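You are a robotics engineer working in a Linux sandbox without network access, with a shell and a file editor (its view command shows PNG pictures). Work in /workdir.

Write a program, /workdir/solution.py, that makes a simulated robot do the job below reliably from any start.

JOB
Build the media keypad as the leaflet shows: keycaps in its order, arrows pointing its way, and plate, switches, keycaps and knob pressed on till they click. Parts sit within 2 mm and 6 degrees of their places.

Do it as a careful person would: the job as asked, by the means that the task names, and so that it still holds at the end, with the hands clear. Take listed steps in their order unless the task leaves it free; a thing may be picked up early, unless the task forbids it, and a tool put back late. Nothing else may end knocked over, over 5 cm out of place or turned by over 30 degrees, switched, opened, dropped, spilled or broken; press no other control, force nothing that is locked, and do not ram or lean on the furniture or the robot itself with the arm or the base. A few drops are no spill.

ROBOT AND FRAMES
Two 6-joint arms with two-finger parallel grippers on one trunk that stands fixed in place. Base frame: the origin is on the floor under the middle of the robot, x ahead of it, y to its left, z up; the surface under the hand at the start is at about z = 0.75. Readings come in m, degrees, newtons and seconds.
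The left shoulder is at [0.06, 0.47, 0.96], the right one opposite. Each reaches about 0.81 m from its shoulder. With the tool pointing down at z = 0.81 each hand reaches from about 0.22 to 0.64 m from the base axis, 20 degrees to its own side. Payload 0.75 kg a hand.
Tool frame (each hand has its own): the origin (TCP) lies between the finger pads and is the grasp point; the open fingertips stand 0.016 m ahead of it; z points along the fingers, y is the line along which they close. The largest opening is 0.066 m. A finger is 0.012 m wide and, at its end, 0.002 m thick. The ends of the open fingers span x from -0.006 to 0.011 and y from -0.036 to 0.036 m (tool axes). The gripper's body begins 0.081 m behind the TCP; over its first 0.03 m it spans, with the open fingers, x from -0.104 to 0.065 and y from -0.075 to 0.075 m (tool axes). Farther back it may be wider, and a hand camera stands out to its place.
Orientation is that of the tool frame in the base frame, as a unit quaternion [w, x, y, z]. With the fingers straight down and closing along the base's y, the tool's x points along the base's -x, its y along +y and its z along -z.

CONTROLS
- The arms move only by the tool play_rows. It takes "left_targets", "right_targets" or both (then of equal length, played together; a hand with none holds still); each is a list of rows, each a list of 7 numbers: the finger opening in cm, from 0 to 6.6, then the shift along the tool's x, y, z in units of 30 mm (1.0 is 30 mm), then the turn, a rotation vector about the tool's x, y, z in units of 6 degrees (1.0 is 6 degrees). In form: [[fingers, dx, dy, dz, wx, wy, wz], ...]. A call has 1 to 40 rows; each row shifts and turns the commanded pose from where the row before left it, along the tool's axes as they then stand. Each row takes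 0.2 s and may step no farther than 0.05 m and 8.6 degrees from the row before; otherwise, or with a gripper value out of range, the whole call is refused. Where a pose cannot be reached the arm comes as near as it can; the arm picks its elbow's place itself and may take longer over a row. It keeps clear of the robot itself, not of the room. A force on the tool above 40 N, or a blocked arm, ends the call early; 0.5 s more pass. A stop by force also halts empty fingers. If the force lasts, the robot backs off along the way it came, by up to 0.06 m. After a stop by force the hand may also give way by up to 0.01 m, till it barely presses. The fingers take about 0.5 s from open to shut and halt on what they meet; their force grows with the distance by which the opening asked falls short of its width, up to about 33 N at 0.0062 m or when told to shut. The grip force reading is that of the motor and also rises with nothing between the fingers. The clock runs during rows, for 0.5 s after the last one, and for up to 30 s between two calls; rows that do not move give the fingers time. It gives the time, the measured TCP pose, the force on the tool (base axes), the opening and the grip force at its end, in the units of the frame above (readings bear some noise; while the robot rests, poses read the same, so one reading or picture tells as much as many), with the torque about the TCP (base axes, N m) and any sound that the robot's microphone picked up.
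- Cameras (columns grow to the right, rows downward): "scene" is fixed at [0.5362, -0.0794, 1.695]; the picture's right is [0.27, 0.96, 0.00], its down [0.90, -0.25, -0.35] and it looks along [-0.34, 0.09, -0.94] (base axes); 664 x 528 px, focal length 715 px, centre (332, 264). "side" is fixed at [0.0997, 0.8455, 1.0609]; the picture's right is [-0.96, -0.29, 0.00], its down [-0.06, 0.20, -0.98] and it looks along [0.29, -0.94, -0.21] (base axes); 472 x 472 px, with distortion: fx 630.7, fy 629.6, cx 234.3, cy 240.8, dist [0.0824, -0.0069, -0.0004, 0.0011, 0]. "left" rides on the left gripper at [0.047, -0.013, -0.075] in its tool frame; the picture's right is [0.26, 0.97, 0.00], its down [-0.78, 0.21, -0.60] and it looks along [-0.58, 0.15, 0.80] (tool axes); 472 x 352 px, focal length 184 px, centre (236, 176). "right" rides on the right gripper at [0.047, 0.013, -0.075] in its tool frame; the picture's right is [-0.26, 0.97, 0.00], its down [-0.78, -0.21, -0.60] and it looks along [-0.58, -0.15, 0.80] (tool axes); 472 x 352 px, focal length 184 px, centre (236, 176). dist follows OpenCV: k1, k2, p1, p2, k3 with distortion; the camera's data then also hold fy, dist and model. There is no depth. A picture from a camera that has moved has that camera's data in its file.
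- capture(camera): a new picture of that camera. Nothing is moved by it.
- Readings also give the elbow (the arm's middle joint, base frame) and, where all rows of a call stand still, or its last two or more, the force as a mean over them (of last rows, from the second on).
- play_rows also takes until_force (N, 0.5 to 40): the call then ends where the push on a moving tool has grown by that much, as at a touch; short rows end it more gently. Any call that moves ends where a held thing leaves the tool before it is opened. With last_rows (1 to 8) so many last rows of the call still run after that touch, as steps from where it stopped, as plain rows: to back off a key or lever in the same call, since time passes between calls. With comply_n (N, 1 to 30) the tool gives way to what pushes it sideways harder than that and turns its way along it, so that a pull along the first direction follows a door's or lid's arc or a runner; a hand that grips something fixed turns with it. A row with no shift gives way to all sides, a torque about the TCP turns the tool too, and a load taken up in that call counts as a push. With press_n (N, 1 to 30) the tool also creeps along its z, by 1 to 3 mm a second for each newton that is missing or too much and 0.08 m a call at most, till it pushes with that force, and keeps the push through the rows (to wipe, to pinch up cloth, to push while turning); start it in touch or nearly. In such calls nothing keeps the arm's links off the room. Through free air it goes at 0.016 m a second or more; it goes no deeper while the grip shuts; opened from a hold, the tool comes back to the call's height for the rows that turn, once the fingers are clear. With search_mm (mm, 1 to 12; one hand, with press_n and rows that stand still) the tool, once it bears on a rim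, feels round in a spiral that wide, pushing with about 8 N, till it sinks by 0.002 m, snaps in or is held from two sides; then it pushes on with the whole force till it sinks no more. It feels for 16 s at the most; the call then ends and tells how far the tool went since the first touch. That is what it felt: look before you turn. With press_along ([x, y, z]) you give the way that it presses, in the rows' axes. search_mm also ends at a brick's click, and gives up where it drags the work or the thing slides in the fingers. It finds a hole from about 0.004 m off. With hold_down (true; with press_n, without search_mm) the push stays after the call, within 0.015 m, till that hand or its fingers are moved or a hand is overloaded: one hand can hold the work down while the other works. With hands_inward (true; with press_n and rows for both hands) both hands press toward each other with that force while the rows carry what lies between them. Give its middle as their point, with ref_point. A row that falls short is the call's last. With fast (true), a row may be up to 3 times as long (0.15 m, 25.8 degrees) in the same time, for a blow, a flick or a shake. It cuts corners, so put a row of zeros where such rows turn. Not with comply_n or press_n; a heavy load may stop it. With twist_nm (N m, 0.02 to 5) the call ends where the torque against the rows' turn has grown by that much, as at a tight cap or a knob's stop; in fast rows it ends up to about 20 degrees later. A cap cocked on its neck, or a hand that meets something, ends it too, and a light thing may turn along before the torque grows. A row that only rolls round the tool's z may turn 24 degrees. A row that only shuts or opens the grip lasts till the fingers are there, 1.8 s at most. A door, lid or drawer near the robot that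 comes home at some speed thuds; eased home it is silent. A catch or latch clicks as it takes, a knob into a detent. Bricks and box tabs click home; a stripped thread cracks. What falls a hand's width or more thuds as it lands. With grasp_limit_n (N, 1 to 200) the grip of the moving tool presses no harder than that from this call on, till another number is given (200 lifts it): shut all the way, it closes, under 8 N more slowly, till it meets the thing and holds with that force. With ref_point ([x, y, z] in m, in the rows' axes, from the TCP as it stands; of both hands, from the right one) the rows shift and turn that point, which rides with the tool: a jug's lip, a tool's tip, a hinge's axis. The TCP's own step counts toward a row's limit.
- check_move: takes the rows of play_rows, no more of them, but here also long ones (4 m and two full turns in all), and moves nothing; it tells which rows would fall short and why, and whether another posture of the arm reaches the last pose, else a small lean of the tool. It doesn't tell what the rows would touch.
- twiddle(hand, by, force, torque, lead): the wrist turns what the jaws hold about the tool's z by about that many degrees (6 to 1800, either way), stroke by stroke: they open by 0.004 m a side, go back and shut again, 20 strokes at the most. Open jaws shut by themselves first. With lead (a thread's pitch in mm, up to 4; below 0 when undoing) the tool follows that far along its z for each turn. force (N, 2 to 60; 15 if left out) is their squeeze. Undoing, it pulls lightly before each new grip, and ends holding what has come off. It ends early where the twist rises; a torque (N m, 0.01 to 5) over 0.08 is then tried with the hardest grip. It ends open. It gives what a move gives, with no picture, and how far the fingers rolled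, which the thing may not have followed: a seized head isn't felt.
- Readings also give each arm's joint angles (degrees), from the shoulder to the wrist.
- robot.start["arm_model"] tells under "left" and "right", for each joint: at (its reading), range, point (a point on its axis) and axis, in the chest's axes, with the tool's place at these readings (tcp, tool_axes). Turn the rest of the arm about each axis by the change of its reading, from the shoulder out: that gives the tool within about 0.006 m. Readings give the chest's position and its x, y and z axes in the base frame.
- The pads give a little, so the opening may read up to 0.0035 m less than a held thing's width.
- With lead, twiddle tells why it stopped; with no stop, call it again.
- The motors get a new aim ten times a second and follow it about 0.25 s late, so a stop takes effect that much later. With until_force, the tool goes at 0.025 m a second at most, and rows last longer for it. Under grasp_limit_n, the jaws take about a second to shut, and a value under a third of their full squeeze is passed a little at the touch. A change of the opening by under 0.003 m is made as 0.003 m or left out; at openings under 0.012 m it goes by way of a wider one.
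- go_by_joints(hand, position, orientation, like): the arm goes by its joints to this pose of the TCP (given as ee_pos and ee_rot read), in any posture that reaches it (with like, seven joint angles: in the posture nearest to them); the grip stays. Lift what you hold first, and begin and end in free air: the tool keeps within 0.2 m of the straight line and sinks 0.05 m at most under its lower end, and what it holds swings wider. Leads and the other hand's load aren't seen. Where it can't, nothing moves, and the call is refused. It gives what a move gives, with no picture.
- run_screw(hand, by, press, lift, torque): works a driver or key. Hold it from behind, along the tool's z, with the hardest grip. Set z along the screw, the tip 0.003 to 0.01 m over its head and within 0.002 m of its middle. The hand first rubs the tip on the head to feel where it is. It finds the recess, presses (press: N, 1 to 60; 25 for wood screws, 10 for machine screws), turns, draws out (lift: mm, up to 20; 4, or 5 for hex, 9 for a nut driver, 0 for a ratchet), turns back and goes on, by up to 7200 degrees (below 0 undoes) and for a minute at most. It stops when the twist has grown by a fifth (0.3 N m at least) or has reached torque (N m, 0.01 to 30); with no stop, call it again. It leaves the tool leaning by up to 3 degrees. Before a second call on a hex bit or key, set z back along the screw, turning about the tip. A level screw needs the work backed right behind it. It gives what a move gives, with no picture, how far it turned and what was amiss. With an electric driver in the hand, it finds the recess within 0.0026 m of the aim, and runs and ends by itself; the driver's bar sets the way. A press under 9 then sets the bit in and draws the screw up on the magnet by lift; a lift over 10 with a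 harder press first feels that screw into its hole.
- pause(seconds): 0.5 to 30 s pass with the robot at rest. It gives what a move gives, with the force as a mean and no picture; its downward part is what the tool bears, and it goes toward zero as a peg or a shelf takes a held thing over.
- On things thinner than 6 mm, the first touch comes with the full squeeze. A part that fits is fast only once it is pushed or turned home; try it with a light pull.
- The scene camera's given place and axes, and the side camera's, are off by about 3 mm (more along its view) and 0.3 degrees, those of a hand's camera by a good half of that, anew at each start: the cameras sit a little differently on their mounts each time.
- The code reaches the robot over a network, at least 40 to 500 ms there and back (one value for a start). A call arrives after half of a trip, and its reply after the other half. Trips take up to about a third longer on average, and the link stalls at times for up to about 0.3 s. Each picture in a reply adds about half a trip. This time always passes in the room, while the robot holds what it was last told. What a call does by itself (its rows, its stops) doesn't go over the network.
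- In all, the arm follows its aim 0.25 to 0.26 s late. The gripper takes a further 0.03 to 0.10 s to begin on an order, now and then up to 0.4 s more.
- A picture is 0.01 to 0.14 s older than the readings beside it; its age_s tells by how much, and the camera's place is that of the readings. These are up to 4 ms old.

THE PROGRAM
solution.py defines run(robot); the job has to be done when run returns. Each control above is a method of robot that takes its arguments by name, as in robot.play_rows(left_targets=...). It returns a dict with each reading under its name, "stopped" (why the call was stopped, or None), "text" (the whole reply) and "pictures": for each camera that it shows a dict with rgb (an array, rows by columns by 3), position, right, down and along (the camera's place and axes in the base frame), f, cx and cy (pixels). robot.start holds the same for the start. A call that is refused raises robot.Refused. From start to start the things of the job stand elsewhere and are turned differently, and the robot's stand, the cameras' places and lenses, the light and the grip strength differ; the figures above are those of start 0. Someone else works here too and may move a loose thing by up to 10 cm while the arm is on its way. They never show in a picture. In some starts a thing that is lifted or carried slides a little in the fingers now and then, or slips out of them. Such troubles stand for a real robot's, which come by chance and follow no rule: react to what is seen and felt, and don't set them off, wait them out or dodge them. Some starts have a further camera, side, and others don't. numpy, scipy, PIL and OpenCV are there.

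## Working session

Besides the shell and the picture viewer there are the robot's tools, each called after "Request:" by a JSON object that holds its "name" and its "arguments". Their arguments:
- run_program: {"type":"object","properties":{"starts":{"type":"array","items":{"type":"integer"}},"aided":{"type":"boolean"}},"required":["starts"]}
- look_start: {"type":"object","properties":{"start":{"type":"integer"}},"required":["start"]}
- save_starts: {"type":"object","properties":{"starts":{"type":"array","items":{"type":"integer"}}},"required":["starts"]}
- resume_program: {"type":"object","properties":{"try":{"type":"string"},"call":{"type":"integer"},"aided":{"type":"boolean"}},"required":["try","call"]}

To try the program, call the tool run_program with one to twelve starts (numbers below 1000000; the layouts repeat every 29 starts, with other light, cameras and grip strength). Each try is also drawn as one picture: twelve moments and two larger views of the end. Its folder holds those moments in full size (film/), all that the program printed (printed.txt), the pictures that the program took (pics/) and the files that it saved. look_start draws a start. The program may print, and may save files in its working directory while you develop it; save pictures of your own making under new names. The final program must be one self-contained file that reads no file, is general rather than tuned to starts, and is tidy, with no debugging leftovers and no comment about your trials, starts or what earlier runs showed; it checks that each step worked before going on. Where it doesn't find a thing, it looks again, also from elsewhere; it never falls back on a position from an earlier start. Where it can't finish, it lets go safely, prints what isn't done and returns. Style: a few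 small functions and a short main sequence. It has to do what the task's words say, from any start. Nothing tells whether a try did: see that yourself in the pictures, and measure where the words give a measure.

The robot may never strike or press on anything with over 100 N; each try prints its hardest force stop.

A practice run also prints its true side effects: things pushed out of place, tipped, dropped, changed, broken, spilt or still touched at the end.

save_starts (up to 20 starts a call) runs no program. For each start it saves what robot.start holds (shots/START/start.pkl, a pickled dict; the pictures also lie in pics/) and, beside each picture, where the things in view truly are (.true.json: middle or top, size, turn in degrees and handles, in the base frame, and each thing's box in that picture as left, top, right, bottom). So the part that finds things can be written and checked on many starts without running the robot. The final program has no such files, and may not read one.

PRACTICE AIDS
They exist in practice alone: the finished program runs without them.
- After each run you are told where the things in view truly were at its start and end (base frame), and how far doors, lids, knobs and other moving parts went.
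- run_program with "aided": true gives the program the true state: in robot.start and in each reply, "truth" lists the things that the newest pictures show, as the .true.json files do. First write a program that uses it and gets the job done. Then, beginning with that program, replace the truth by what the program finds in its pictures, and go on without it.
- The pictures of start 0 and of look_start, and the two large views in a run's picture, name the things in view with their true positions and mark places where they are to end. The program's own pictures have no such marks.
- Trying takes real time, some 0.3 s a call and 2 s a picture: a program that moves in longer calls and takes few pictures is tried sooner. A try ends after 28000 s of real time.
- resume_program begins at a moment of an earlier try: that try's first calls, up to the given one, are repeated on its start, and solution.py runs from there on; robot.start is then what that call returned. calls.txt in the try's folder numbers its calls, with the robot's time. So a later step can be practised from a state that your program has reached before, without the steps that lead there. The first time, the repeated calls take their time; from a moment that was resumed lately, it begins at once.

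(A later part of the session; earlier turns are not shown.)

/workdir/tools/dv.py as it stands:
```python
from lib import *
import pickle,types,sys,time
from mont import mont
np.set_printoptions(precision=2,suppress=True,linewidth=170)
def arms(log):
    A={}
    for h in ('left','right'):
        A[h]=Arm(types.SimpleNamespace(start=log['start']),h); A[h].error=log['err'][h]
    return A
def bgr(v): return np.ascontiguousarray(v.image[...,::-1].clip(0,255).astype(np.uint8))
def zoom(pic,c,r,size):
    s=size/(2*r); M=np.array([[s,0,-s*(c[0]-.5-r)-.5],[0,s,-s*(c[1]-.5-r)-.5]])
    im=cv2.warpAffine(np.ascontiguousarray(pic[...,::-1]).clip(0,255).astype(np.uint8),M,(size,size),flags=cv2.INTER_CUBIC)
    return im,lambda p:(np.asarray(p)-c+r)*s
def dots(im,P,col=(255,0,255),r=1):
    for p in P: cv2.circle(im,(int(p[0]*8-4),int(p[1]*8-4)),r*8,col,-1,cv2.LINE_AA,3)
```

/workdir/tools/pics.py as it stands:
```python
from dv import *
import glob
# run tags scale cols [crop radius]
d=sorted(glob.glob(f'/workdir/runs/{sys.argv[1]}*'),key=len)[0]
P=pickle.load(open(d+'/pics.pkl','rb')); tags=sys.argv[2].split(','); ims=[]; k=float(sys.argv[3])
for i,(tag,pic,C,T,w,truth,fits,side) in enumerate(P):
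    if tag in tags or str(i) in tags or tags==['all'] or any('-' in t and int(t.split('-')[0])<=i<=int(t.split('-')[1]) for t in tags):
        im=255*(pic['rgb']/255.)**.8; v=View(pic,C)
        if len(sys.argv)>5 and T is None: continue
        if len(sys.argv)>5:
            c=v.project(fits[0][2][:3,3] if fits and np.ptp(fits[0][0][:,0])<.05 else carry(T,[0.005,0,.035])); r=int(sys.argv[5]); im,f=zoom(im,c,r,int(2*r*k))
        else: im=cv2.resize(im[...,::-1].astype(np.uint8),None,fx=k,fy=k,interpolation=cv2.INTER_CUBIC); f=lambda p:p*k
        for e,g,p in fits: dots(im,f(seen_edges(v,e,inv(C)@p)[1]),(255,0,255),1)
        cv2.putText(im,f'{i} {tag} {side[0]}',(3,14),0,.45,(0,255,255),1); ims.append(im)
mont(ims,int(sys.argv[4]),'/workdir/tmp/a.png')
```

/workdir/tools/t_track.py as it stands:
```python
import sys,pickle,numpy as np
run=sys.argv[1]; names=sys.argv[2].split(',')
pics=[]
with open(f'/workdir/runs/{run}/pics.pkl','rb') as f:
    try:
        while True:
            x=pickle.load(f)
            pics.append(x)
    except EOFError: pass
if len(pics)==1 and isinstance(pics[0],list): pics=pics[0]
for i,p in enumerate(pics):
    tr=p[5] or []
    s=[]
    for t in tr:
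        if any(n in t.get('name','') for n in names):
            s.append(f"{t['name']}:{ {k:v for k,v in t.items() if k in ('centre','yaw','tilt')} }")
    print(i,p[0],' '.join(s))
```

```bash
cd /workdir; ls runs | tail -12; grep -v "settle\|slide" runs/077_start419/out.txt | head -80
```

```text
074_start420
074_start421
075_start401
075_start417
075_start419
076_start97
077_start412
077_start416
077_start417
077_start419
077_start420
077_start424
 > get_ready #0 t0 
  > calibrate #6 t16 right 
  > calibrate #30 t43 left 
 > fit_circuit_board #50 t64 
  > back_on_stands #50 t64  circuit board
  > put_on_pins #50 t64  circuit board case 5.800
   > take_big #50 t64  circuit board case
    > choose_big_grasp #50 t64  circuit board False 0
    < choose_big_grasp 0.224 0 [3.5 0.0 12.5 0.0 180.0 0.0] 40 [ 0.  0. -0.]
    > measure_big #50 t64  case
     measure_big pic1 q0.90 [-1.3 0.5 0.3 0.1 0.0 -0.0]
     measure_big pic1 q0.90 [1.3 -0.5 0.3 -0.1 -0.0 -0.0]
    > lift_big #53 t71  circuit board 40
     > measure_big #53 t71  circuit board
      measure_big pic2 q0.78 [0.4 -0.3 -0.0 -0.0 -0.1 0.1]
      measure_big pic2 q0.56 [-0.3 0.2 -0.3 0.1 0.2 0.1]
     width 0.0387
   < take_big [395.4 99.4 780.5 -0.0 0.1 173.3]
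   > lay_down #63 t84  circuit board 5.800
    measure_held_big pic3 q0.57 [0.3 -0.1 -0.5 -0.4 -0.1 -0.0]
    > lower #67 t90 left 5.800
    < lower -0.684
   > measure_big #74 t100  circuit board
    measure_big pic4 q0.74 [0.4 0.0 -1.2 -0.0 -0.3 0.4]
    measure_big pic4 q0.53 [-0.2 -0.2 0.4 -0.1 -0.8 0.2]
 > turn_plate_over #77 t102 
  > take_big #77 t102  plate
   > choose_big_grasp #77 t102  plate False 0
   < choose_big_grasp 0.505 0 [-3.5 0.0 16.3 -180.0 0.0 0.0] 46 [0. 0. 0.]
   > lift_big #77 t102  plate 46
    > measure_big #77 t102  plate
     measure_big pic5 q0.67 [0.5 0.3 0.2 0.0 0.2 -0.2]
     measure_big pic5 q0.39 [-0.5 -0.3 0.2 0.0 -0.1 -0.2]
    width 0.0453
  < take_big [380.4 217.9 761.0 0.0 0.0 119.8]
  > lay_down #88 t121  plate
   measure_held_big pic6 q0.71 [0.1 0.2 -0.0 -0.6 0.0 0.2]
   > lower #92 t128 left 6
   < lower 3.010
  > lift_big #99 t138  plate 24
   > measure_big #99 t138  plate
    measure_big pic7 q0.63 [-2.7 -1.3 0.1 -0.0 0.0 0.3]
    measure_big pic7 q0.43 [1.6 1.2 -0.5 -0.1 -0.7 0.4]
   width 0.0227
  > lay_down #111 t156  plate
   measure_held_big pic8 q0.79 [0.2 -0.5 0.3 -0.2 0.0 -0.1]
   > lower #115 t163 left 6
   < lower -0.364
 > recover #122 t173 
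  > free_hands #122 t173 
  > find_big #124 t176  plate
   > survey #124 t176 
   < survey 
  > survey #144 t236 
  < survey 
 > fit_plate #148 t244 
  > back_on_stands #148 t244  plate
   > take_big #148 t244  plate
    > choose_big_grasp #148 t244  plate True 0
    < choose_big_grasp 0.735 0 [69.7 -3.5 17.0 127.3 127.3 -0.0] 20.300 [0.1 0.  0. ]
    > choose_big_grasp #148 t244  plate False 0
    < choose_big_grasp 0.616 1 [-3.5 0.0 16.3 -180.0 0.0 0.0] 46 [0. 0. 0.]
    > lift_big #148 t244  plate 46
     > measure_big #148 t244  plate
      measure_big pic15 q0.86 [-0.2 0.0 -0.2 0.0 0.1 -0.0]
      measure_big pic15 q0.59 [0.2 0.0 -0.2 0.0 -0.1 -0.0]
     width 0.0453
   < take_big [349.5 253.0 769.0 0.0 0.0 89.8]
   > lay_down #159 t258  plate
    measure_held_big pic16 q0.69 [0.4 0.2 -0.6 0.4 0.1 0.2]
    > lower #163 t261 left 6
    < lower -0.223
  > measure_big #169 t270  circuit board
   measure_big pic17 q0.66 [0.1 0.3 0.3 -0.1 0.4 -0.4]
   measure_big pic17 q0.52 [-6.2 -0.3 0.0 -0.0 -0.2 -0.4]
  > put_on_pins #172 t273  plate circuit board 3.500
   > take_big #172 t273  plate circuit board
    > choose_big_grasp #172 t273  plate False 0
    < choose_big_grasp 0.540 0 [-3.5 0.0 16.3 -180.0 0.0 0.0] 46 [0. 0. 0.]
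    > measure_big #172 t273  circuit board
```

```bash
cd /workdir/tools; python3 t_track.py 077_start419 plate; cat ../exp/e31.py
```

```text
0 scene switch plate:{'centre': [0.345, 0.255, 0.771], 'yaw': -90.0, 'tilt': 0}
1 measure_big switch plate:{'centre': [0.345, 0.255, 0.771], 'yaw': -90.0, 'tilt': 0}
2 measure_big switch plate:{'centre': [0.345, 0.255, 0.771], 'yaw': -90.0, 'tilt': 0}
3 lay_down switch plate:{'centre': [0.345, 0.255, 0.771], 'yaw': -90.0, 'tilt': 0}
4 measure_big switch plate:{'centre': [0.345, 0.255, 0.771], 'yaw': -90.0, 'tilt': 0}
5 measure_big switch plate:{'centre': [0.345, 0.255, 0.771], 'yaw': -90.0, 'tilt': 0}
6 lay_down switch plate:{'centre': [0.377, 0.22, 0.775], 'yaw': 120.0, 'tilt': 0}
7 measure_big switch plate:{'centre': [0.379, 0.218, 0.763], 'yaw': 120.0, 'tilt': 0}
8 lay_down switch plate:{'centre': [0.363, 0.212, 0.797], 'yaw': 119.0, 'tilt': 102}
9 scene switch plate:{'centre': [0.344, 0.205, 0.774], 'yaw': 116.0, 'tilt': 7}
10 survey switch plate:{'centre': [0.369, 0.222, 0.768], 'yaw': 115.0, 'tilt': 11}
11 survey switch plate:{'centre': [0.369, 0.222, 0.768], 'yaw': 115.0, 'tilt': 11}
12 survey switch plate:{'centre': [0.369, 0.222, 0.768], 'yaw': 115.0, 'tilt': 11}
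13 survey switch plate:{'centre': [0.369, 0.222, 0.768], 'yaw': 115.0, 'tilt': 11}
14 scene switch plate:{'centre': [0.369, 0.222, 0.768], 'yaw': 115.0, 'tilt': 11}
15 measure_big switch plate:{'centre': [0.369, 0.222, 0.768], 'yaw': 115.0, 'tilt': 11}
16 lay_down switch plate:{'centre': [0.345, 0.254, 0.783], 'yaw': 90.0, 'tilt': 0}
17 measure_big switch plate:{'centre': [0.346, 0.255, 0.771], 'yaw': 90.0, 'tilt': 0}
18 measure_big switch plate:{'centre': [0.346, 0.255, 0.771], 'yaw': 90.0, 'tilt': 0}
19 measure_big switch plate:{'centre': [0.346, 0.255, 0.771], 'yaw': 90.0, 'tilt': 0}
20 lay_down switch plate:{'centre': [0.39, 0.101, 0.791], 'yaw': 173.0, 'tilt': 0}
21 measure_big switch plate:{'centre': [0.391, 0.101, 0.785], 'yaw': 174.0, 'tilt': 0}
traced('turn_plate_over'); traced('lift_big')
def main(robot):
    b = Bench(robot)
    for step in (Bench.get_ready, fit_circuit_board): attempt(b, step, [])
    done = []
    def step(b):
        if not done:
            done.append(1); turn_plate_over(b); raise Trouble('turned on purpose')
        fit_plate(b)
    attempt(b, step, [])
    print('PLATE OK', b.left.clicks); b.park(*b.arms)
```

```bash
cd /workdir/tools; for s in 412 416 417 420 424; do echo == $s; python3 t_track.py 077_start$s plate | awk '{print $1,$2,$(NF-6),$(NF-5),$(NF-4),$(NF-2),$NF}' | sed -n 6,14p; done; grep -n "def turn_plate_over" -A48 ../src/l_build.py
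```

```text
== 412
5 measure_big [0.295, 0.255, 0.771], -90.0, 0}
6 lay_down [0.357, 0.235, 0.773], -180.0, 0}
7 measure_big [0.358, 0.235, 0.763], -180.0, 0}
8 lay_down [0.357, 0.219, 0.796], 180.0, 102}
9 scene [0.363, 0.201, 0.771], -172.0, 0}
10 survey [0.363, 0.201, 0.771], -172.0, 0}
11 scene [0.363, 0.201, 0.771], -172.0, 0}
12 measure_big [0.363, 0.201, 0.771], -172.0, 0}
13 lay_down [0.293, 0.254, 0.784], -89.0, 0}
== 416
5 measure_big [0.295, 0.405, 0.771], -90.0, 0}
6 scene [0.294, 0.404, 0.771], -89.0, 0}
7 survey [0.294, 0.404, 0.771], -89.0, 0}
8 scene [0.294, 0.404, 0.771], -89.0, 0}
9 measure_big [0.294, 0.404, 0.771], -89.0, 0}
10 measure_big [0.294, 0.404, 0.771], -89.0, 0}
11 measure_big [0.294, 0.404, 0.771], -89.0, 0}
12 lay_down [0.319, 0.225, 0.793], -4.0, 0}
13 measure_big [0.32, 0.224, 0.785], -4.0, 0}
== 417
5 measure_big [0.295, 0.305, 0.771], -90.0, 0}
6 lay_down [0.326, 0.292, 0.777], 180.0, 0}
7 measure_big [0.326, 0.294, 0.763], -180.0, 0}
8 lay_down [0.328, 0.279, 0.797], -180.0, 102}
9 scene [0.329, 0.249, 0.771], -179.0, 0}
10 survey [0.329, 0.249, 0.771], -179.0, 0}
11 scene [0.329, 0.249, 0.771], -179.0, 0}
12 measure_big [0.329, 0.249, 0.771], -179.0, 0}
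13 lay_down [0.295, 0.304, 0.784], 90.0, 2}
== 420
5 measure_big [0.295, 0.405, 0.771], -90.0, 0}
6 lay_down [0.358, 0.394, 0.776], -180.0, 0}
7 measure_big [0.358, 0.395, 0.763], -180.0, 0}
8 lay_down [0.358, 0.378, 0.796], -180.0, 102}
9 scene [0.356, 0.358, 0.771], 175.0, 11}
10 survey [0.356, 0.358, 0.771], 175.0, 11}
11 scene [0.356, 0.358, 0.771], 175.0, 11}
12 measure_big [0.356, 0.358, 0.771], 175.0, 11}
13 lay_down [0.295, 0.405, 0.784], 90.0, 1}
== 424
5 measure_big [0.295, 0.355, 0.771], -90.0, 0}
6 lay_down [0.359, 0.256, 0.776], -180.0, 0}
7 measure_big [0.358, 0.256, 0.763], 180.0, 0}
8 lay_down [0.357, 0.24, 0.797], 180.0, 102}
9 scene [0.356, 0.225, 0.773], 170.0, 24}
10 survey [0.319, 0.257, 0.763], 167.0, 0}
11 survey [0.319, 0.257, 0.763], 167.0, 0}
12 survey [0.319, 0.257, 0.763], 167.0, 0}
13 survey [0.319, 0.257, 0.763], 167.0, 0}
195:def turn_plate_over(bench):
196-    """Lays the plate on a clear place, takes it aslant by two of its holes and tips it over its long edge."""
197-    arm, plate, middle = bench.left, bench.plate, np.array([KEY_X[3], 0, 3]) * MM
198-    grasp = shift(middle) @ QUARTER_TURNS[1] @ gripping(7.1, 43 * DEG, 7.5)
199-    tipped = shift(np.array([0, 20, 25]) * MM) @ about(X, 102 * DEG)
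200-    places, costs = mat_places(bench, plate)
201-    places, costs = places[costs < 99] @ HALF_TURNS[:, None], costs[costs < 99]
202-    costs = costs + effort(arm, np.array([places, places @ tipped]) @ grasp, bench.relief(without=plate), 36 * MM).sum(0)
203-    if (costs < np.inf).any():
204-        place = places.reshape(-1, 4, 4)[np.argmin(costs)]
205-        lay_down(bench, plate, take_big(bench, plate, place[None]))
206-        lift_big(bench, plate, grasp, 24, middle)
207-        lay_down(bench, plate, place @ tipped)
208-        plate.pose, plate.lost = place, True
209-
210-
211-def back_on_stands(bench, part):
212-    if not part.on_stands():
213-        by_handle = (True, False) if part.hold > 0 else (True,)       # a thin part's sides give no hold on the mat
214-        lay_down(bench, part, take_big(bench, part, part.home @ HALF_TURNS, by_handle=by_handle))
215-
216-
217-def put_on_pins(bench, part, base, places, entry):
218-    """Takes the part from its stands and lays it over the case's pins, at one of these places on the base."""
219-    place = take_big(bench, part, places, base)
220-    lay_down(bench, part, place, entry)
221-    measure_big(bench, part, bench.left.pose)
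222-    if not part.lies_at(place):
223-        raise Trouble(f"the {part.name} does not lie on its pins")
224-
225-
226-# ---------------------------------------------------------------- building the keypad
227-
228-def push_till_click(arm, most, clicks):
229-    """Pushes down with up to about `most` newtons till more than `clicks` were heard; gives the lowest z of the tool."""
230-    rest, levels = arm.joints, [arm.pose[2, 3]]
231-    with suppress(Stopped):
232-        for force in range(14, most + 1, 6):
233-            if arm.clicks == clicks and np.ptp(levels) < 7 * MM:
234-                arm.push(rest, force, 3)
235-                levels.append(arm.pose[2, 3])
236-    arm.push(rest, 0)
237-    return min(levels)
238-
239-
240-def press_on(arm, top, width):
241-    """Presses this spot home with the fingertips this far apart; tells whether it clicked or else is firm at its height."""
242-    poses, clicks = top @ HALF_TURNS @ gripping(0), arm.clicks
243-    goal = poses[np.argmin(abs(arm.joints_for(poses) - arm.joints).max(1))]
```

```bash
cd /workdir; grep -n "def lay_down" -A50 src/l_build.py; grep -n "def lift_big" -A70 src/l_build.py
```

```text
81:def lay_down(bench, part, place, entry=6):
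82-    """Lays the held long part on the place, trying again a little aside where it catches."""
83-    arm = bench.left
84-    travel(arm, raised(place @ inv(arm.held), 25), bench.relief(without=part))
85-    for aside in ASIDE:
86-        arm.slide(raised(place @ inv(arm.held), entry + 7))
87-        measure_held_big(arm)
88-        goal = place @ shift([*aside, 0]) @ inv(arm.held)
89-        if lower(arm, goal, entry) < entry / 2 + 0.5:
90-            break
91-    arm.release()
92-    part.pose, part.lost = place, False
93-    arm.slide(backed(goal, 35))
94-
95-
96-def choose_big_grasp(bench, part, places, by_handle, off_middle):
97-    """The least cost of taking a long part to one of the places; that place's number; the grasp, its width and middle."""
98-    arm, steps = bench.left, np.arange(-2, 3)
99-    x, width, hold = part.handle if by_handle else (0, part.width, part.hold)
100-    if by_handle:
101-        grasps = shift(x * MM * X) @ QUARTER_TURNS[1::2] @ gripping(hold, 10 * steps[:, None] * DEG)
102-    else:
103-        grasps = HALF_TURNS @ shift(15 * steps[:, None, None] * MM * X) @ gripping(hold)
104-    grasps = grasps.reshape(-1, 4, 4)
105-    costs = effort(arm, raised(part.pose @ grasps, 5), bench.relief(without=part), (width + 12) * MM).clip(0, 99)
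106-    costs += strain(arm, part.pose @ grasps) + (np.repeat(steps, 2) - off_middle * np.sign(-grasps[:, 0, 0])) ** 2
107-    costs = costs + strain(arm, places[:, None] @ grasps)
108-    place, grasp = np.unravel_index(np.argmin(costs), costs.shape)
109-    return costs.min(), place, grasps[grasp], width, np.array([x, 0, hold + 2]) * MM
110-
111-
112-def lift_big(bench, part, grasp, width, middle):
113-    arm = bench.left
114-    measure_big(bench, part, part.pose @ grasp)
115-    arm.grip, goal = (width + 12) * MM, part.pose @ grasp
116-    arm.shunned.append(goal)
117-    travel(arm, backed(goal, APPROACH), bench.relief())
118-    arm.slide(backed(goal, 16))
119-    arm.settle(backed(goal, 10), goal[:3, 2], MM)
120-    arm.slide(goal, 3 * MM)
121-    part.lost = True
122-    arm.take(part, part.pose, width, middle)
123-    arm.slide(raised(arm.pose, 40))
124-
125-
126-def take_big(bench, part, places, base=None, by_handle=(False,), off_middle=0):
127-    """Lifts a long part for the handiest of these places, which lie on the part `base` if one is given; gives that place."""
128-    frame = lambda: base.pose if base else np.eye(4)
129-    options = [choose_big_grasp(bench, part, frame() @ places, way, off_middle) for way in by_handle]
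130-    cost, number, grasp, width, middle = min(options, key=lambda option: option[0])
131-    if cost == np.inf:
112:def lift_big(bench, part, grasp, width, middle):
113-    arm = bench.left
114-    measure_big(bench, part, part.pose @ grasp)
115-    arm.grip, goal = (width + 12) * MM, part.pose @ grasp
116-    arm.shunned.append(goal)
117-    travel(arm, backed(goal, APPROACH), bench.relief())
118-    arm.slide(backed(goal, 16))
119-    arm.settle(backed(goal, 10), goal[:3, 2], MM)
120-    arm.slide(goal, 3 * MM)
121-    part.lost = True
122-    arm.take(part, part.pose, width, middle)
123-    arm.slide(raised(arm.pose, 40))
124-
125-
126-def take_big(bench, part, places, base=None, by_handle=(False,), off_middle=0):
127-    """Lifts a long part for the handiest of these places, which lie on the part `base` if one is given; gives that place."""
128-    frame = lambda: base.pose if base else np.eye(4)
129-    options = [choose_big_grasp(bench, part, frame() @ places, way, off_middle) for way in by_handle]
130-    cost, number, grasp, width, middle = min(options, key=lambda option: option[0])
131-    if cost == np.inf:
132-        part.lost = True
133-        raise Trouble(f"the left hand cannot get at the {part.name}")
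134-    if base:
135-        measure_big(bench, base, base.pose @ places[number] @ grasp)
136-    lift_big(bench, part, grasp, width, middle)
137-    return frame() @ places[number]
138-
139-
140-def too_far(bench, poses):
141-    """By how many mm the keypad at these poses would lie beyond where the left hand works well."""
142-    return np.maximum(gap(carry(poses, at_height(oblong(110, 1), 0)), bench.left.shoulder).max(-1) / MM - 520, 0)
143-
144-
145-def mat_places(bench, part):
146-    """Places for a long part on the mat, the one under it first, and what each costs for being cramped."""
147-    x, y, yaw = np.mgrid[-200:100:8, -70:71:8, 0:180:15].reshape(3, -1)
148-    places = bench.board @ shift(np.c_[x, y, 0 * x] * MM) @ about(Z, yaw * DEG)
149-    places = np.vstack([[flat(*part.pose[:2, 3], MAT_Z, yaw_of(part.pose))], places])
150-    body = carry(places, at_height(np.vstack([along_outline(oblong(160, y), 8) for y in (1, 24, 46)]), 1))
151-    room = bench.relief(without=part).room(body)
152-    costs = 16 * np.exp(-room / 3)
153-    costs[1:] += 999 * ((room < 2) | (off_board(bench.board, body).max(1) > 0))[1:]
154-    return places, costs
155-
156-
157-def handy_places(bench):
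158-    """A clear place for the keypad within good reach, either way round, and as near as may be to where it is."""
159-    places, costs = mat_places(bench, bench.keypad)
160-    costs += too_far(bench, places) / 5 + gap(places[:, :3, 3], places[0, :3, 3]) / (50 * MM)
161-    return places[np.argmin(costs)] @ HALF_TURNS
162-
163-
164-def draw_keypad_near(bench):
165-    keypad = bench.keypad
166-    if too_far(bench, keypad.pose) > 40:
167-        places = handy_places(bench)
168-        if too_far(bench, places[0]) < too_far(bench, keypad.pose) - 10:
169-            lay_down(bench, keypad, take_big(bench, keypad, places))
170-
171-
172-def tip_off(bench, off_middle):
173-    """Tilts the keypad to both sides, low over the mat, so that whatever lies loose on it slides off."""
174-    arm, keypad = bench.left, bench.keypad
175-    place = take_big(bench, keypad, handy_places(bench), off_middle=off_middle)
176-    relief = bench.relief(without=keypad)
177-    x, y, height, yaw = np.mgrid[-200:201:25, -20:21:20, 70:101:15, 0:360:30].reshape(4, -1)
178-    spots = carry(bench.board, np.c_[x, y, height] * MM)
179-    apart = gap(spots[:, None], carry(place, keypad.corners)).min(1) / MM
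180-    for side in (-1, 1):
181-        points = np.vstack([hand_points(arm.width), carry(arm.held, keypad.corners)])
182-        poses = pointing_down(spots, yaw * DEG) @ about(X, side * np.array([[0], [25], [50], [70]]) * DEG)
```

```bash
cd /workdir/tools; python3 pics.py 077_start412 7-12 1 3; sed -n 95,125p ../runs/077_start412/calls.txt | cut -c1-200
```

```text
95 126.6 s play_rows
96 128.2 s play_rows
97 129.8 s play_rows
98 131.5 s play_rows
99 133.1 s play_rows
100 134.8 s play_rows
101 136.2 s play_rows
102 137.4 s play_rows
103 138.5 s play_rows
104 139.8 s play_rows
105 143.0 s play_rows
106 143.8 s go_by_joints
107 143.9 s capture
108 146.5 s play_rows
109 147.3 s go_by_joints
110 148.4 s play_rows
111 150.0 s play_rows
112 151.6 s play_rows
113 153.1 s play_rows
114 154.1 s play_rows
115 155.3 s play_rows
116 160.9 s play_rows
117 161.7 s go_by_joints
118 162.6 s play_rows
119 162.7 s capture
120 164.4 s play_rows
121 166.1 s play_rows
122 167.8 s play_rows
123 169.4 s play_rows
124 170.7 s play_rows
125 172.3 s play_rows
```

View /workdir/tmp/a.png

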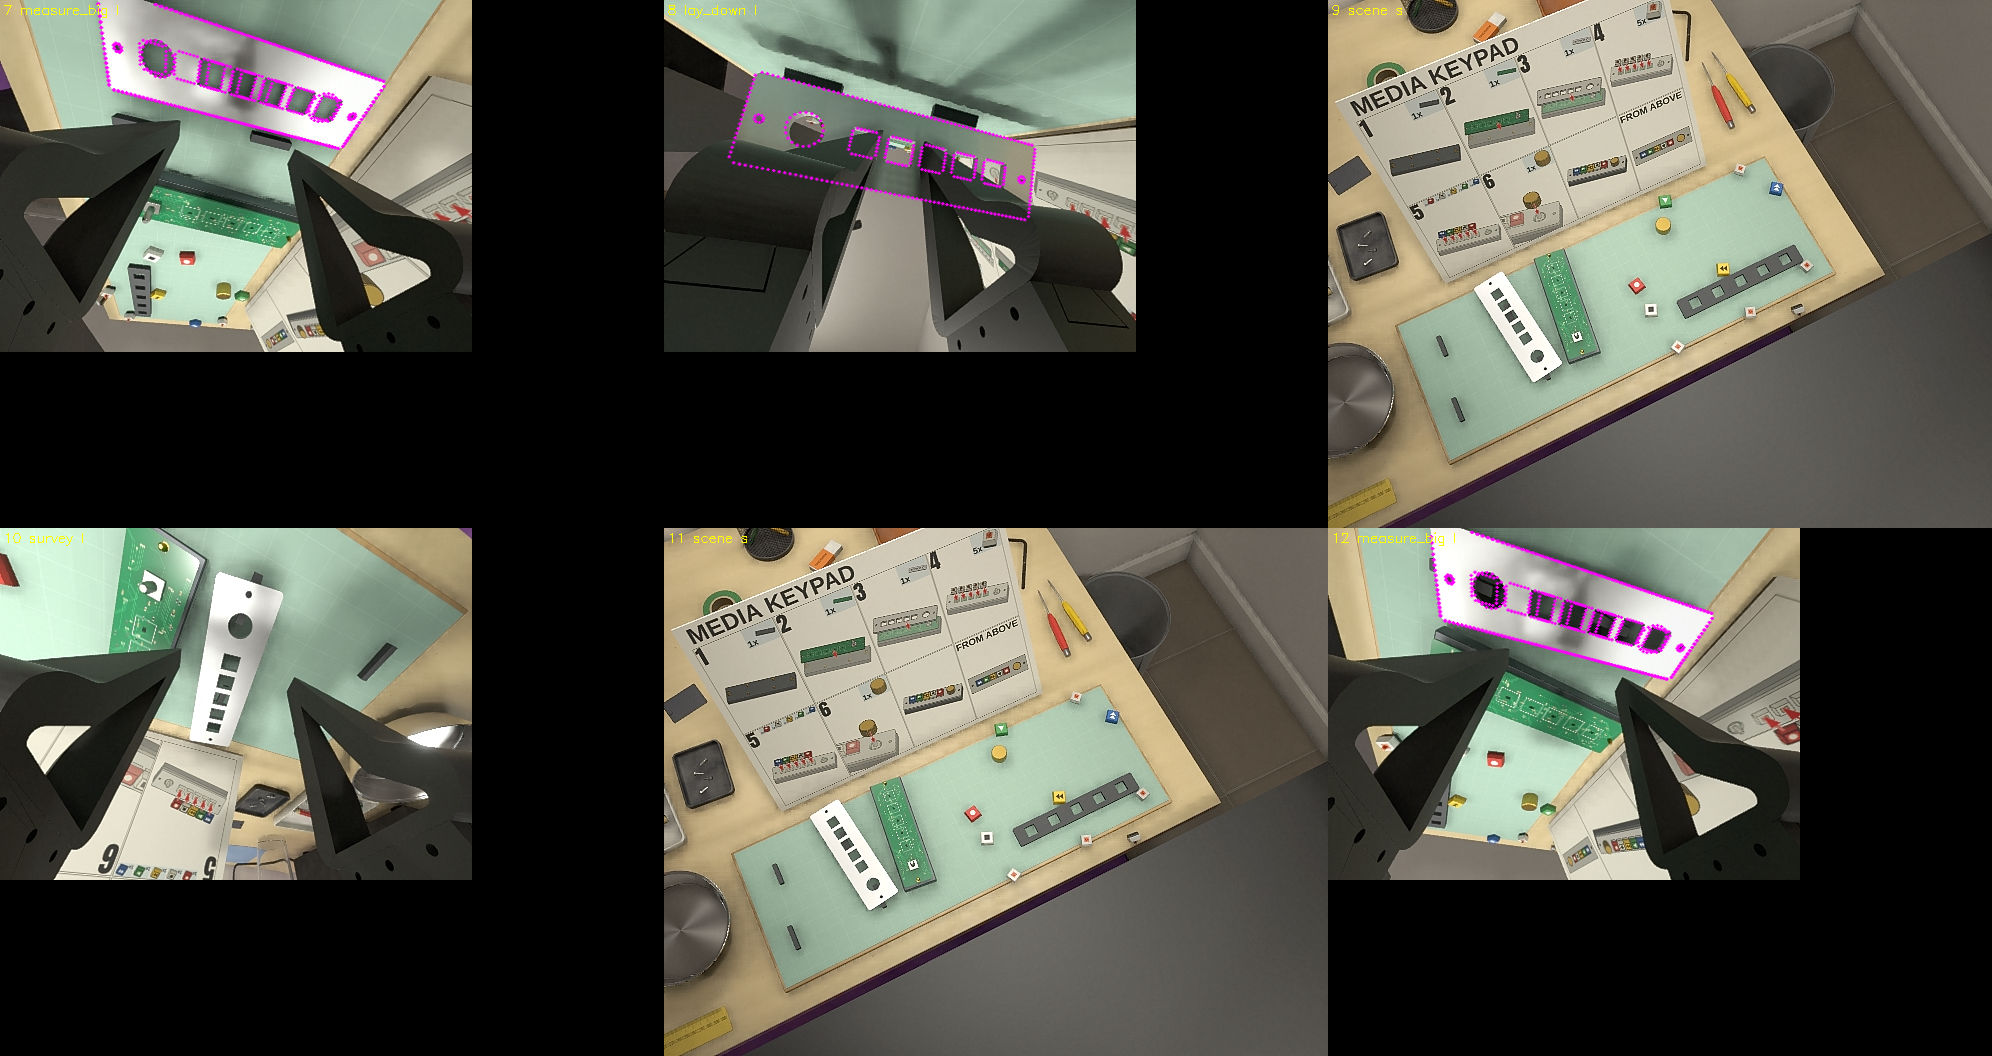

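```bash
cd /workdir/tools; python3 t_track.py 074_start417 plate | cut -c1-120 | sed -n 6,24p; grep -n "def gripping" -A8 ../src/*.py; grep -n "def backed" -A4 ../src/*.py; grep -n "def release" -A14 ../src/*.py;  grep -n "def lower" -A22 ../src/*.py; grep -n "def fit_plate" -A32 ../src/l_build.py
```

```text
5 measure_big switch plate:{'centre': [0.295, 0.305, 0.771], 'yaw': -90.0, 'tilt': 0}
6 measure_big switch plate:{'centre': [0.295, 0.305, 0.771], 'yaw': -90.0, 'tilt': 0}
7 measure_big switch plate:{'centre': [0.295, 0.305, 0.771], 'yaw': -90.0, 'tilt': 0}
8 scene switch plate:{'centre': [0.459, 0.112, 0.769], 'yaw': 90.0, 'tilt': 165}
9 survey switch plate:{'centre': [0.459, 0.112, 0.769], 'yaw': 90.0, 'tilt': 165}
10 scene switch plate:{'centre': [0.459, 0.112, 0.769], 'yaw': 90.0, 'tilt': 165}
11 measure_big switch plate:{'centre': [0.459, 0.112, 0.769], 'yaw': 90.0, 'tilt': 165}
12 lay_down switch plate:{'centre': [0.295, 0.305, 0.779], 'yaw': -90.0, 'tilt': 178}
13 measure_big switch plate:{'centre': [0.296, 0.303, 0.771], 'yaw': -91.0, 'tilt': 180}
14 scene switch plate:{'centre': [0.296, 0.303, 0.771], 'yaw': -91.0, 'tilt': 180}
15 survey switch plate:{'centre': [0.296, 0.303, 0.771], 'yaw': -91.0, 'tilt': 180}
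16 scene switch plate:{'centre': [0.296, 0.303, 0.771], 'yaw': -91.0, 'tilt': 180}
17 measure_big switch plate:{'centre': [0.296, 0.303, 0.771], 'yaw': -91.0, 'tilt': 180}
18 measure_big switch plate:{'centre': [0.296, 0.303, 0.771], 'yaw': -91.0, 'tilt': 180}
19 lay_down switch plate:{'centre': [0.296, 0.303, 0.771], 'yaw': -91.0, 'tilt': 180}
20 measure_big switch plate:{'centre': [0.296, 0.303, 0.771], 'yaw': -91.0, 'tilt': 180}
21 measure_big switch plate:{'centre': [0.296, 0.303, 0.771], 'yaw': -91.0, 'tilt': 180}
22 lay_down switch plate:{'centre': [0.296, 0.303, 0.771], 'yaw': -91.0, 'tilt': 180}
23 measure_big switch plate:{'centre': [0.296, 0.303, 0.771], 'yaw': -91.0, 'tilt': 180}
../src/j_plan.py:8:def gripping(height, slant=0.0, depth=0.0, x=0.0):
../src/j_plan.py-9-    """The tool's pose in a part's frame, its tips `depth` past the point at this height."""
../src/j_plan.py-10-    return pointing_down(np.array([x, 0, height]) * MM, 0, slant) @ shift(depth * MM * Z - FINGERTIP)
../src/j_plan.py-11-
../src/j_plan.py-12-
../src/j_plan.py-13-def opening(kind):
../src/j_plan.py-14-    return (kind.width + 8) * MM
../src/j_plan.py-15-
../src/j_plan.py-16-
../src/a_base.py:89:def backed(pose, distance):
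../src/a_base.py-90-    return pose @ shift(-distance * MM * Z)
../src/a_base.py-91-
../src/a_base.py-92-
../src/a_base.py-93-inv = np.linalg.inv
../src/d_arm.py:184:    def release(self):
../src/d_arm.py-185-        self.part = None
../src/d_arm.py-186-        self.set_grip((self.span + 11) * MM)
../src/d_arm.py-187-
../src/d_arm.py-188-
../src/l_build.py:8:def lower(arm, goal, entry):
../src/l_build.py-9-    """Lowers the held part, which meets its counterpart `entry` mm above the goal; gives how many mm above it stays."""
../src/l_build.py-10-    arm.settle(raised(goal, entry + 2.5), -Z)
../src/l_build.py-11-    for height in np.linspace(entry - 2, -1, 2 if entry < 8 else 4):
../src/l_build.py-12-        arm.slide(raised(goal, height), 1.5 * MM)
../src/l_build.py-13-        above = (arm.pose - goal)[2, 3] / MM
../src/l_build.py-14-        if above > height + 5:
../src/l_build.py-15-            break
../src/l_build.py-16-    return above
../src/l_build.py-17-
../src/l_build.py-18-
../src/l_build.py-19-def look_along(bench, part, tool, height):
../src/l_build.py-20-    """A picture of the whole length of a long part, with the hand turned as `tool` is if that can be."""
../src/l_build.py-21-    arm, level = bench.use(bench.left), flat(*carry(part.pose, np.median(part.edges[:, 2]) * Z), yaw_of(part.pose))
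../src/l_build.py-22-    offsets, faults = np.array([[-38, 25], [-18, 40], [2, 10]]), np.array([[0, 8], [4, 10], [8, 16]])     # along it and across
../src/l_build.py-23-    poses = np.array([level @ QUARTER_TURNS[i] @ gripping(height, x=x[i % 2]) for x in offsets for i in range(4)])
../src/l_build.py-24-    arm.grip, relief = 62 * MM, bench.relief()
../src/l_build.py-25-    costs = effort(arm, poses, relief, arm.grip) - 20 * poses[:, :3, 0] @ tool[:3, 0] + np.tile(faults, 2).ravel()
../src/l_build.py-26-    if costs.min() == np.inf:
../src/l_build.py-27-        raise Trouble(f"the left hand cannot get over the {part.name}")
../src/l_build.py-28-    travel(arm, poses[np.argmin(costs)], relief)
../src/l_build.py-29-    return arm.look()
../src/l_build.py-30-
263:def fit_plate(bench):
264-    arm, (plate, circuit, keypad) = bench.left, bench.big
265-    if not arm.clicks:
266-        back_on_stands(bench, plate)
267-        measure_big(bench, circuit, arm.pose)
268-        if not circuit.lies_at(raised(keypad.pose @ HALF_TURNS, CIRCUIT_SEAT)):
269-            fit_circuit_board(bench)
270-        put_on_pins(bench, plate, circuit, raised(HALF_TURNS[:1], PLATE_REST - CIRCUIT_SEAT), PIN_TOP - PLATE_REST)
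271-        if not press_on(arm, raised(circuit.pose, PLATE_SEAT + 5 - CIRCUIT_SEAT), 28):
272-            raise Trouble("the plate did not go down")
273-        if bench.wary and not arm.clicks:       # it may have fallen on its face, which looks no different
274-            turn_plate_over(bench)
275-            raise Trouble("the plate did not click")
276-    keypad.name, keypad.pose, keypad.edges = "keypad", raised(plate.pose, -PLATE_REST), lifted(PLATE_EDGES, PLATE_SEAT)
277-    keypad.blocks += [(oblong(160, 46), PLATE_SEAT + 5), (disc(16, KNOB_X), CIRCUIT_SEAT + 20)]
278-    bench.big = [keypad]
279-
280-
281-def look_at_seat(bench, seat, give):
282-    """Measures the held part and the keypad in one picture; gives the keypad's pose, whose height may `give` so many mm."""
283-    arm, keypad = bench.left, bench.keypad
284-    view = arm.look()
285-    measure_held(arm, view)
286-    view.hide(carry(inv(arm.true_mount()) @ arm.held, arm.part.corners))
287-    pose, quality = locate(view, keypad.edges, keypad.pose, (2, 2, give, 0.4, 0.4, 1), keypad.pose @ seat)
288-    if quality < 0.25:
289-        keypad.lost = True
290-        raise Trouble("the keypad is no longer where it was")
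291-    return pose
292-
293-
294-def line_up(bench, seat, goal):
295-    """Holds the part over its seat and looks at both; gives a better goal for the tool."""
```

```bash
cd /workdir; grep -n "" runs/077_start412/out.txt | sed -n '/lift_big #9/,/recover/p' | cut -c1-170; sed -n 118,132p runs/077_start412/calls.txt; ls runs/077_start412; cat exp/trace.py | head -90
```

```text
118 162.6 s play_rows
119 162.7 s capture
120 164.4 s play_rows
121 166.1 s play_rows
122 167.8 s play_rows
123 169.4 s play_rows
124 170.7 s play_rows
125 172.3 s play_rows
126 173.1 s play_rows
127 174.3 s play_rows
128 175.6 s play_rows
129 176.8 s play_rows
130 181.8 s play_rows
131 182.6 s go_by_joints
132 183.7 s go_by_joints
calls.txt
ck144.pkl
ck50.pkl
film
film.png
out.txt
pics
pics.pkl
printed.txt
solution.py
import pickle, sys, time, traceback, functools
np.set_printoptions(precision=2, suppress=True, linewidth=200)
OUT = open('out.txt', 'w', buffering=1); DEPTH = [0]; PICS = []; MOVES = []; STATE = dict(troubles=0, cap=2600, most=9, tag='')
class Enough(Exception): pass
def say(*a): print(' ' * DEPTH[0], *a, file=OUT)
def fmt(T): return '[%s]' % ' '.join('%.1f' % v for v in np.r_[T[:3, 3] / MM, rotation_vector(T) / DEG])
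def brief(v):
    if isinstance(v, (Kind, Big)): return v.name
    if isinstance(v, Arm): return v.side
    if isinstance(v, Thing): return 'Thing(%s %s%s)' % (v.kind and v.kind.name, (v.point / MM).round(), '' if v.pose is None else ' T%d' % (tilt_of(v.pose) / DEG))
    if isinstance(v, np.ndarray): return fmt(v) if v.shape == (4, 4) else str(v.round(1)) if v.shape == (3,) else str(v.shape)
    if isinstance(v, float): return '%.3f' % v
    if isinstance(v, tuple): return ' '.join(map(brief, v))
    return '' if isinstance(v, (Bench, View, Relief, list)) else str(v)
class Spy:
    def __init__(s, robot): s.r = robot; s.n = 0; s.t = 0; s.truth = None; s.start = robot.start; s.Refused = robot.Refused
    def __getattr__(s, name):
        def call(**k):
            if s.n > STATE['cap'] or STATE['troubles'] > STATE['most']: raise Enough('enough')
            try: r = getattr(s.r, name)(**k)
            except s.Refused as e: s.n += 1; say('!! refused', name, str(e)[:150]); raise
            s.n += 1; s.t = r.get('time', s.t)
            if name == 'capture':
                s.truth = r.get('truth'); s.pic = r['pictures'][k['camera']]
                if k['camera'] == 'scene': PICS.append(('scene', s.pic, camera_pose(s.pic), None, None, s.truth, [], 'scene'))
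            odd = [l for l in r['text'].split('\n') if 'heard' in l or 'short' in l]
            if odd or r.get('stopped'): say('!!', s.n, odd, r.get('stopped'), r.get('left_wrist_force'))
            return r
        return call
def traced(name, owner=None):
    f = getattr(owner, name) if owner else globals()[name]
    @functools.wraps(f)
    def g(*a, **k):
        say('>', name, '#%d t%.0f' % (SPY.n, SPY.t), brief(tuple(x for x in a if not isinstance(x, np.ndarray)))); DEPTH[0] += 1; STATE['tag'] = name
        if name in CHECKPOINTS: checkpoint(a[0])
        try: r = f(*a, **k)
        except Trouble as e:
            if not hasattr(e, 'said'): say('TROUBLE', e); print('#%d' % SPY.n, e); e.said = 1; STATE['troubles'] += 1
            raise
        finally: DEPTH[0] -= 1
        if r is not None: say('<', name, brief(r))
        elif name == 'inspect': say('<', brief(a[1]), a[1] in a[0].loose)
        elif name == 'survey': say('<', ' '.join(str((t.point[:2] / MM).round()) + PAINTS[np.argmax(t.paints[:-1])][:3] for t in a[0].loose))
        return r
    setattr(owner, name, g) if owner else globals().__setitem__(name, g)
CHECKPOINTS = ('fit_small', 'fit_plate', 'fit_circuit_board')
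def checkpoint(b):
    idx = lambda k: KINDS.index(k) if k else None
    pickle.dump(dict(arms=[{k: v for k, v in vars(a).items() if k not in ('robot', 'part')} for a in b.arms], board=b.board, leaflet=b.leaflet,
        parts=[vars(p) for p in (b.circuit, b.plate, b.keypad)], big=[p.name for p in b.big], loose=[(t.point, t.paints, idx(t.kind), t.pose) for t in b.loose]), open('ck%d.pkl' % SPY.n, 'wb'))
def restore(robot, name):
    S = pickle.load(open('/workdir/runs/' + name, 'rb')); b = Bench.__new__(Bench); b.robot = robot
    b.arms = b.left, b.right = Arm.__new__(Arm), Arm.__new__(Arm)
    for a, d in zip(b.arms, S['arms']): a.shunned = []; vars(a).update(d); a.robot = robot; a.part = None; a.read(robot.start)
    b.board, b.leaflet = S['board'], S['leaflet']; parts = b.circuit, b.plate, b.keypad = [Big(**{k: v for k, v in d.items() if k != "littered"}) for d in S["parts"]]; b.big = [p for p in parts if p.name in S['big']]
    b.wary, b.tips, b.first_view = False, 0, None; b.loose = [Thing(p, q, None if k is None else KINDS[k], T) for p, q, k, T in S['loose']]
    return b
for n in '''inspect look_over_table pick_up set_down choose_grasp choose_any_grasp move_into_the_open make_room measure_big find_big lay_down move_big put_on_pins
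 back_on_stands press_on has_entered lower fit_circuit_board fit_plate insert fit_small calibrate recover free_hands put_right tip_off take_big choose_big_grasp'''.split():
    if n in globals(): traced(n)
traced('survey', Bench); traced('get_ready', Bench)
locate_ = locate
def locate(view, edges, guess, spread, frame=None):
    pose, q = locate_(view, edges, guess, spread, frame); who = sys._getframe(1).f_code.co_name
    say(who, 'pic%d q%.2f' % (len(PICS) - 1, q), fmt(inv(guess) @ pose)); PICS[-1][6].append((edges, guess, pose))
    return pose, q
readings_ = readings
def readings(views, *a):
    r = readings_(views, *a); s = sorted(r, key=lambda x: -x[0]); say('pic%d' % (len(PICS) - 1), ' | '.join('%s %.2f T%d' % (k.name[:6], s, tilt_of(p) / DEG) for s, k, p in s[:5]))
    if r: PICS[-1][6].append((s[0][1].edges, s[0][2], s[0][2]))
    return r
look_ = Arm.look
def look(a):
    v = look_(a); PICS.append((STATE.get('tag'), SPY.pic, v.pose, a.pose, a.width, SPY.truth, [], a.side)); return v
Arm.look = look
slide_ = Arm.slide
def slide(a, goal, step=15 * MM):
    slide_(a, goal, step)
    if step < 4 * MM: say('slide', fmt(inv(goal) @ a.pose), 'F', a.force)
Arm.slide = slide
settle_ = Arm.settle
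def settle(a, goal, *r):
    n = SPY.n; settle_(a, goal, *r); say('settle', SPY.n - n, fmt(inv(goal) @ a.pose))
Arm.settle = settle
push_ = Arm.push
def push(a, rest, force, rows=4):
    push_(a, rest, force, rows); say('push', force, fmt(inv(a.true_pose(rest)) @ a.pose), 'F', a.force)
Arm.push = push
grip_ = Arm.set_grip
def set_grip(a, width, **k):
```

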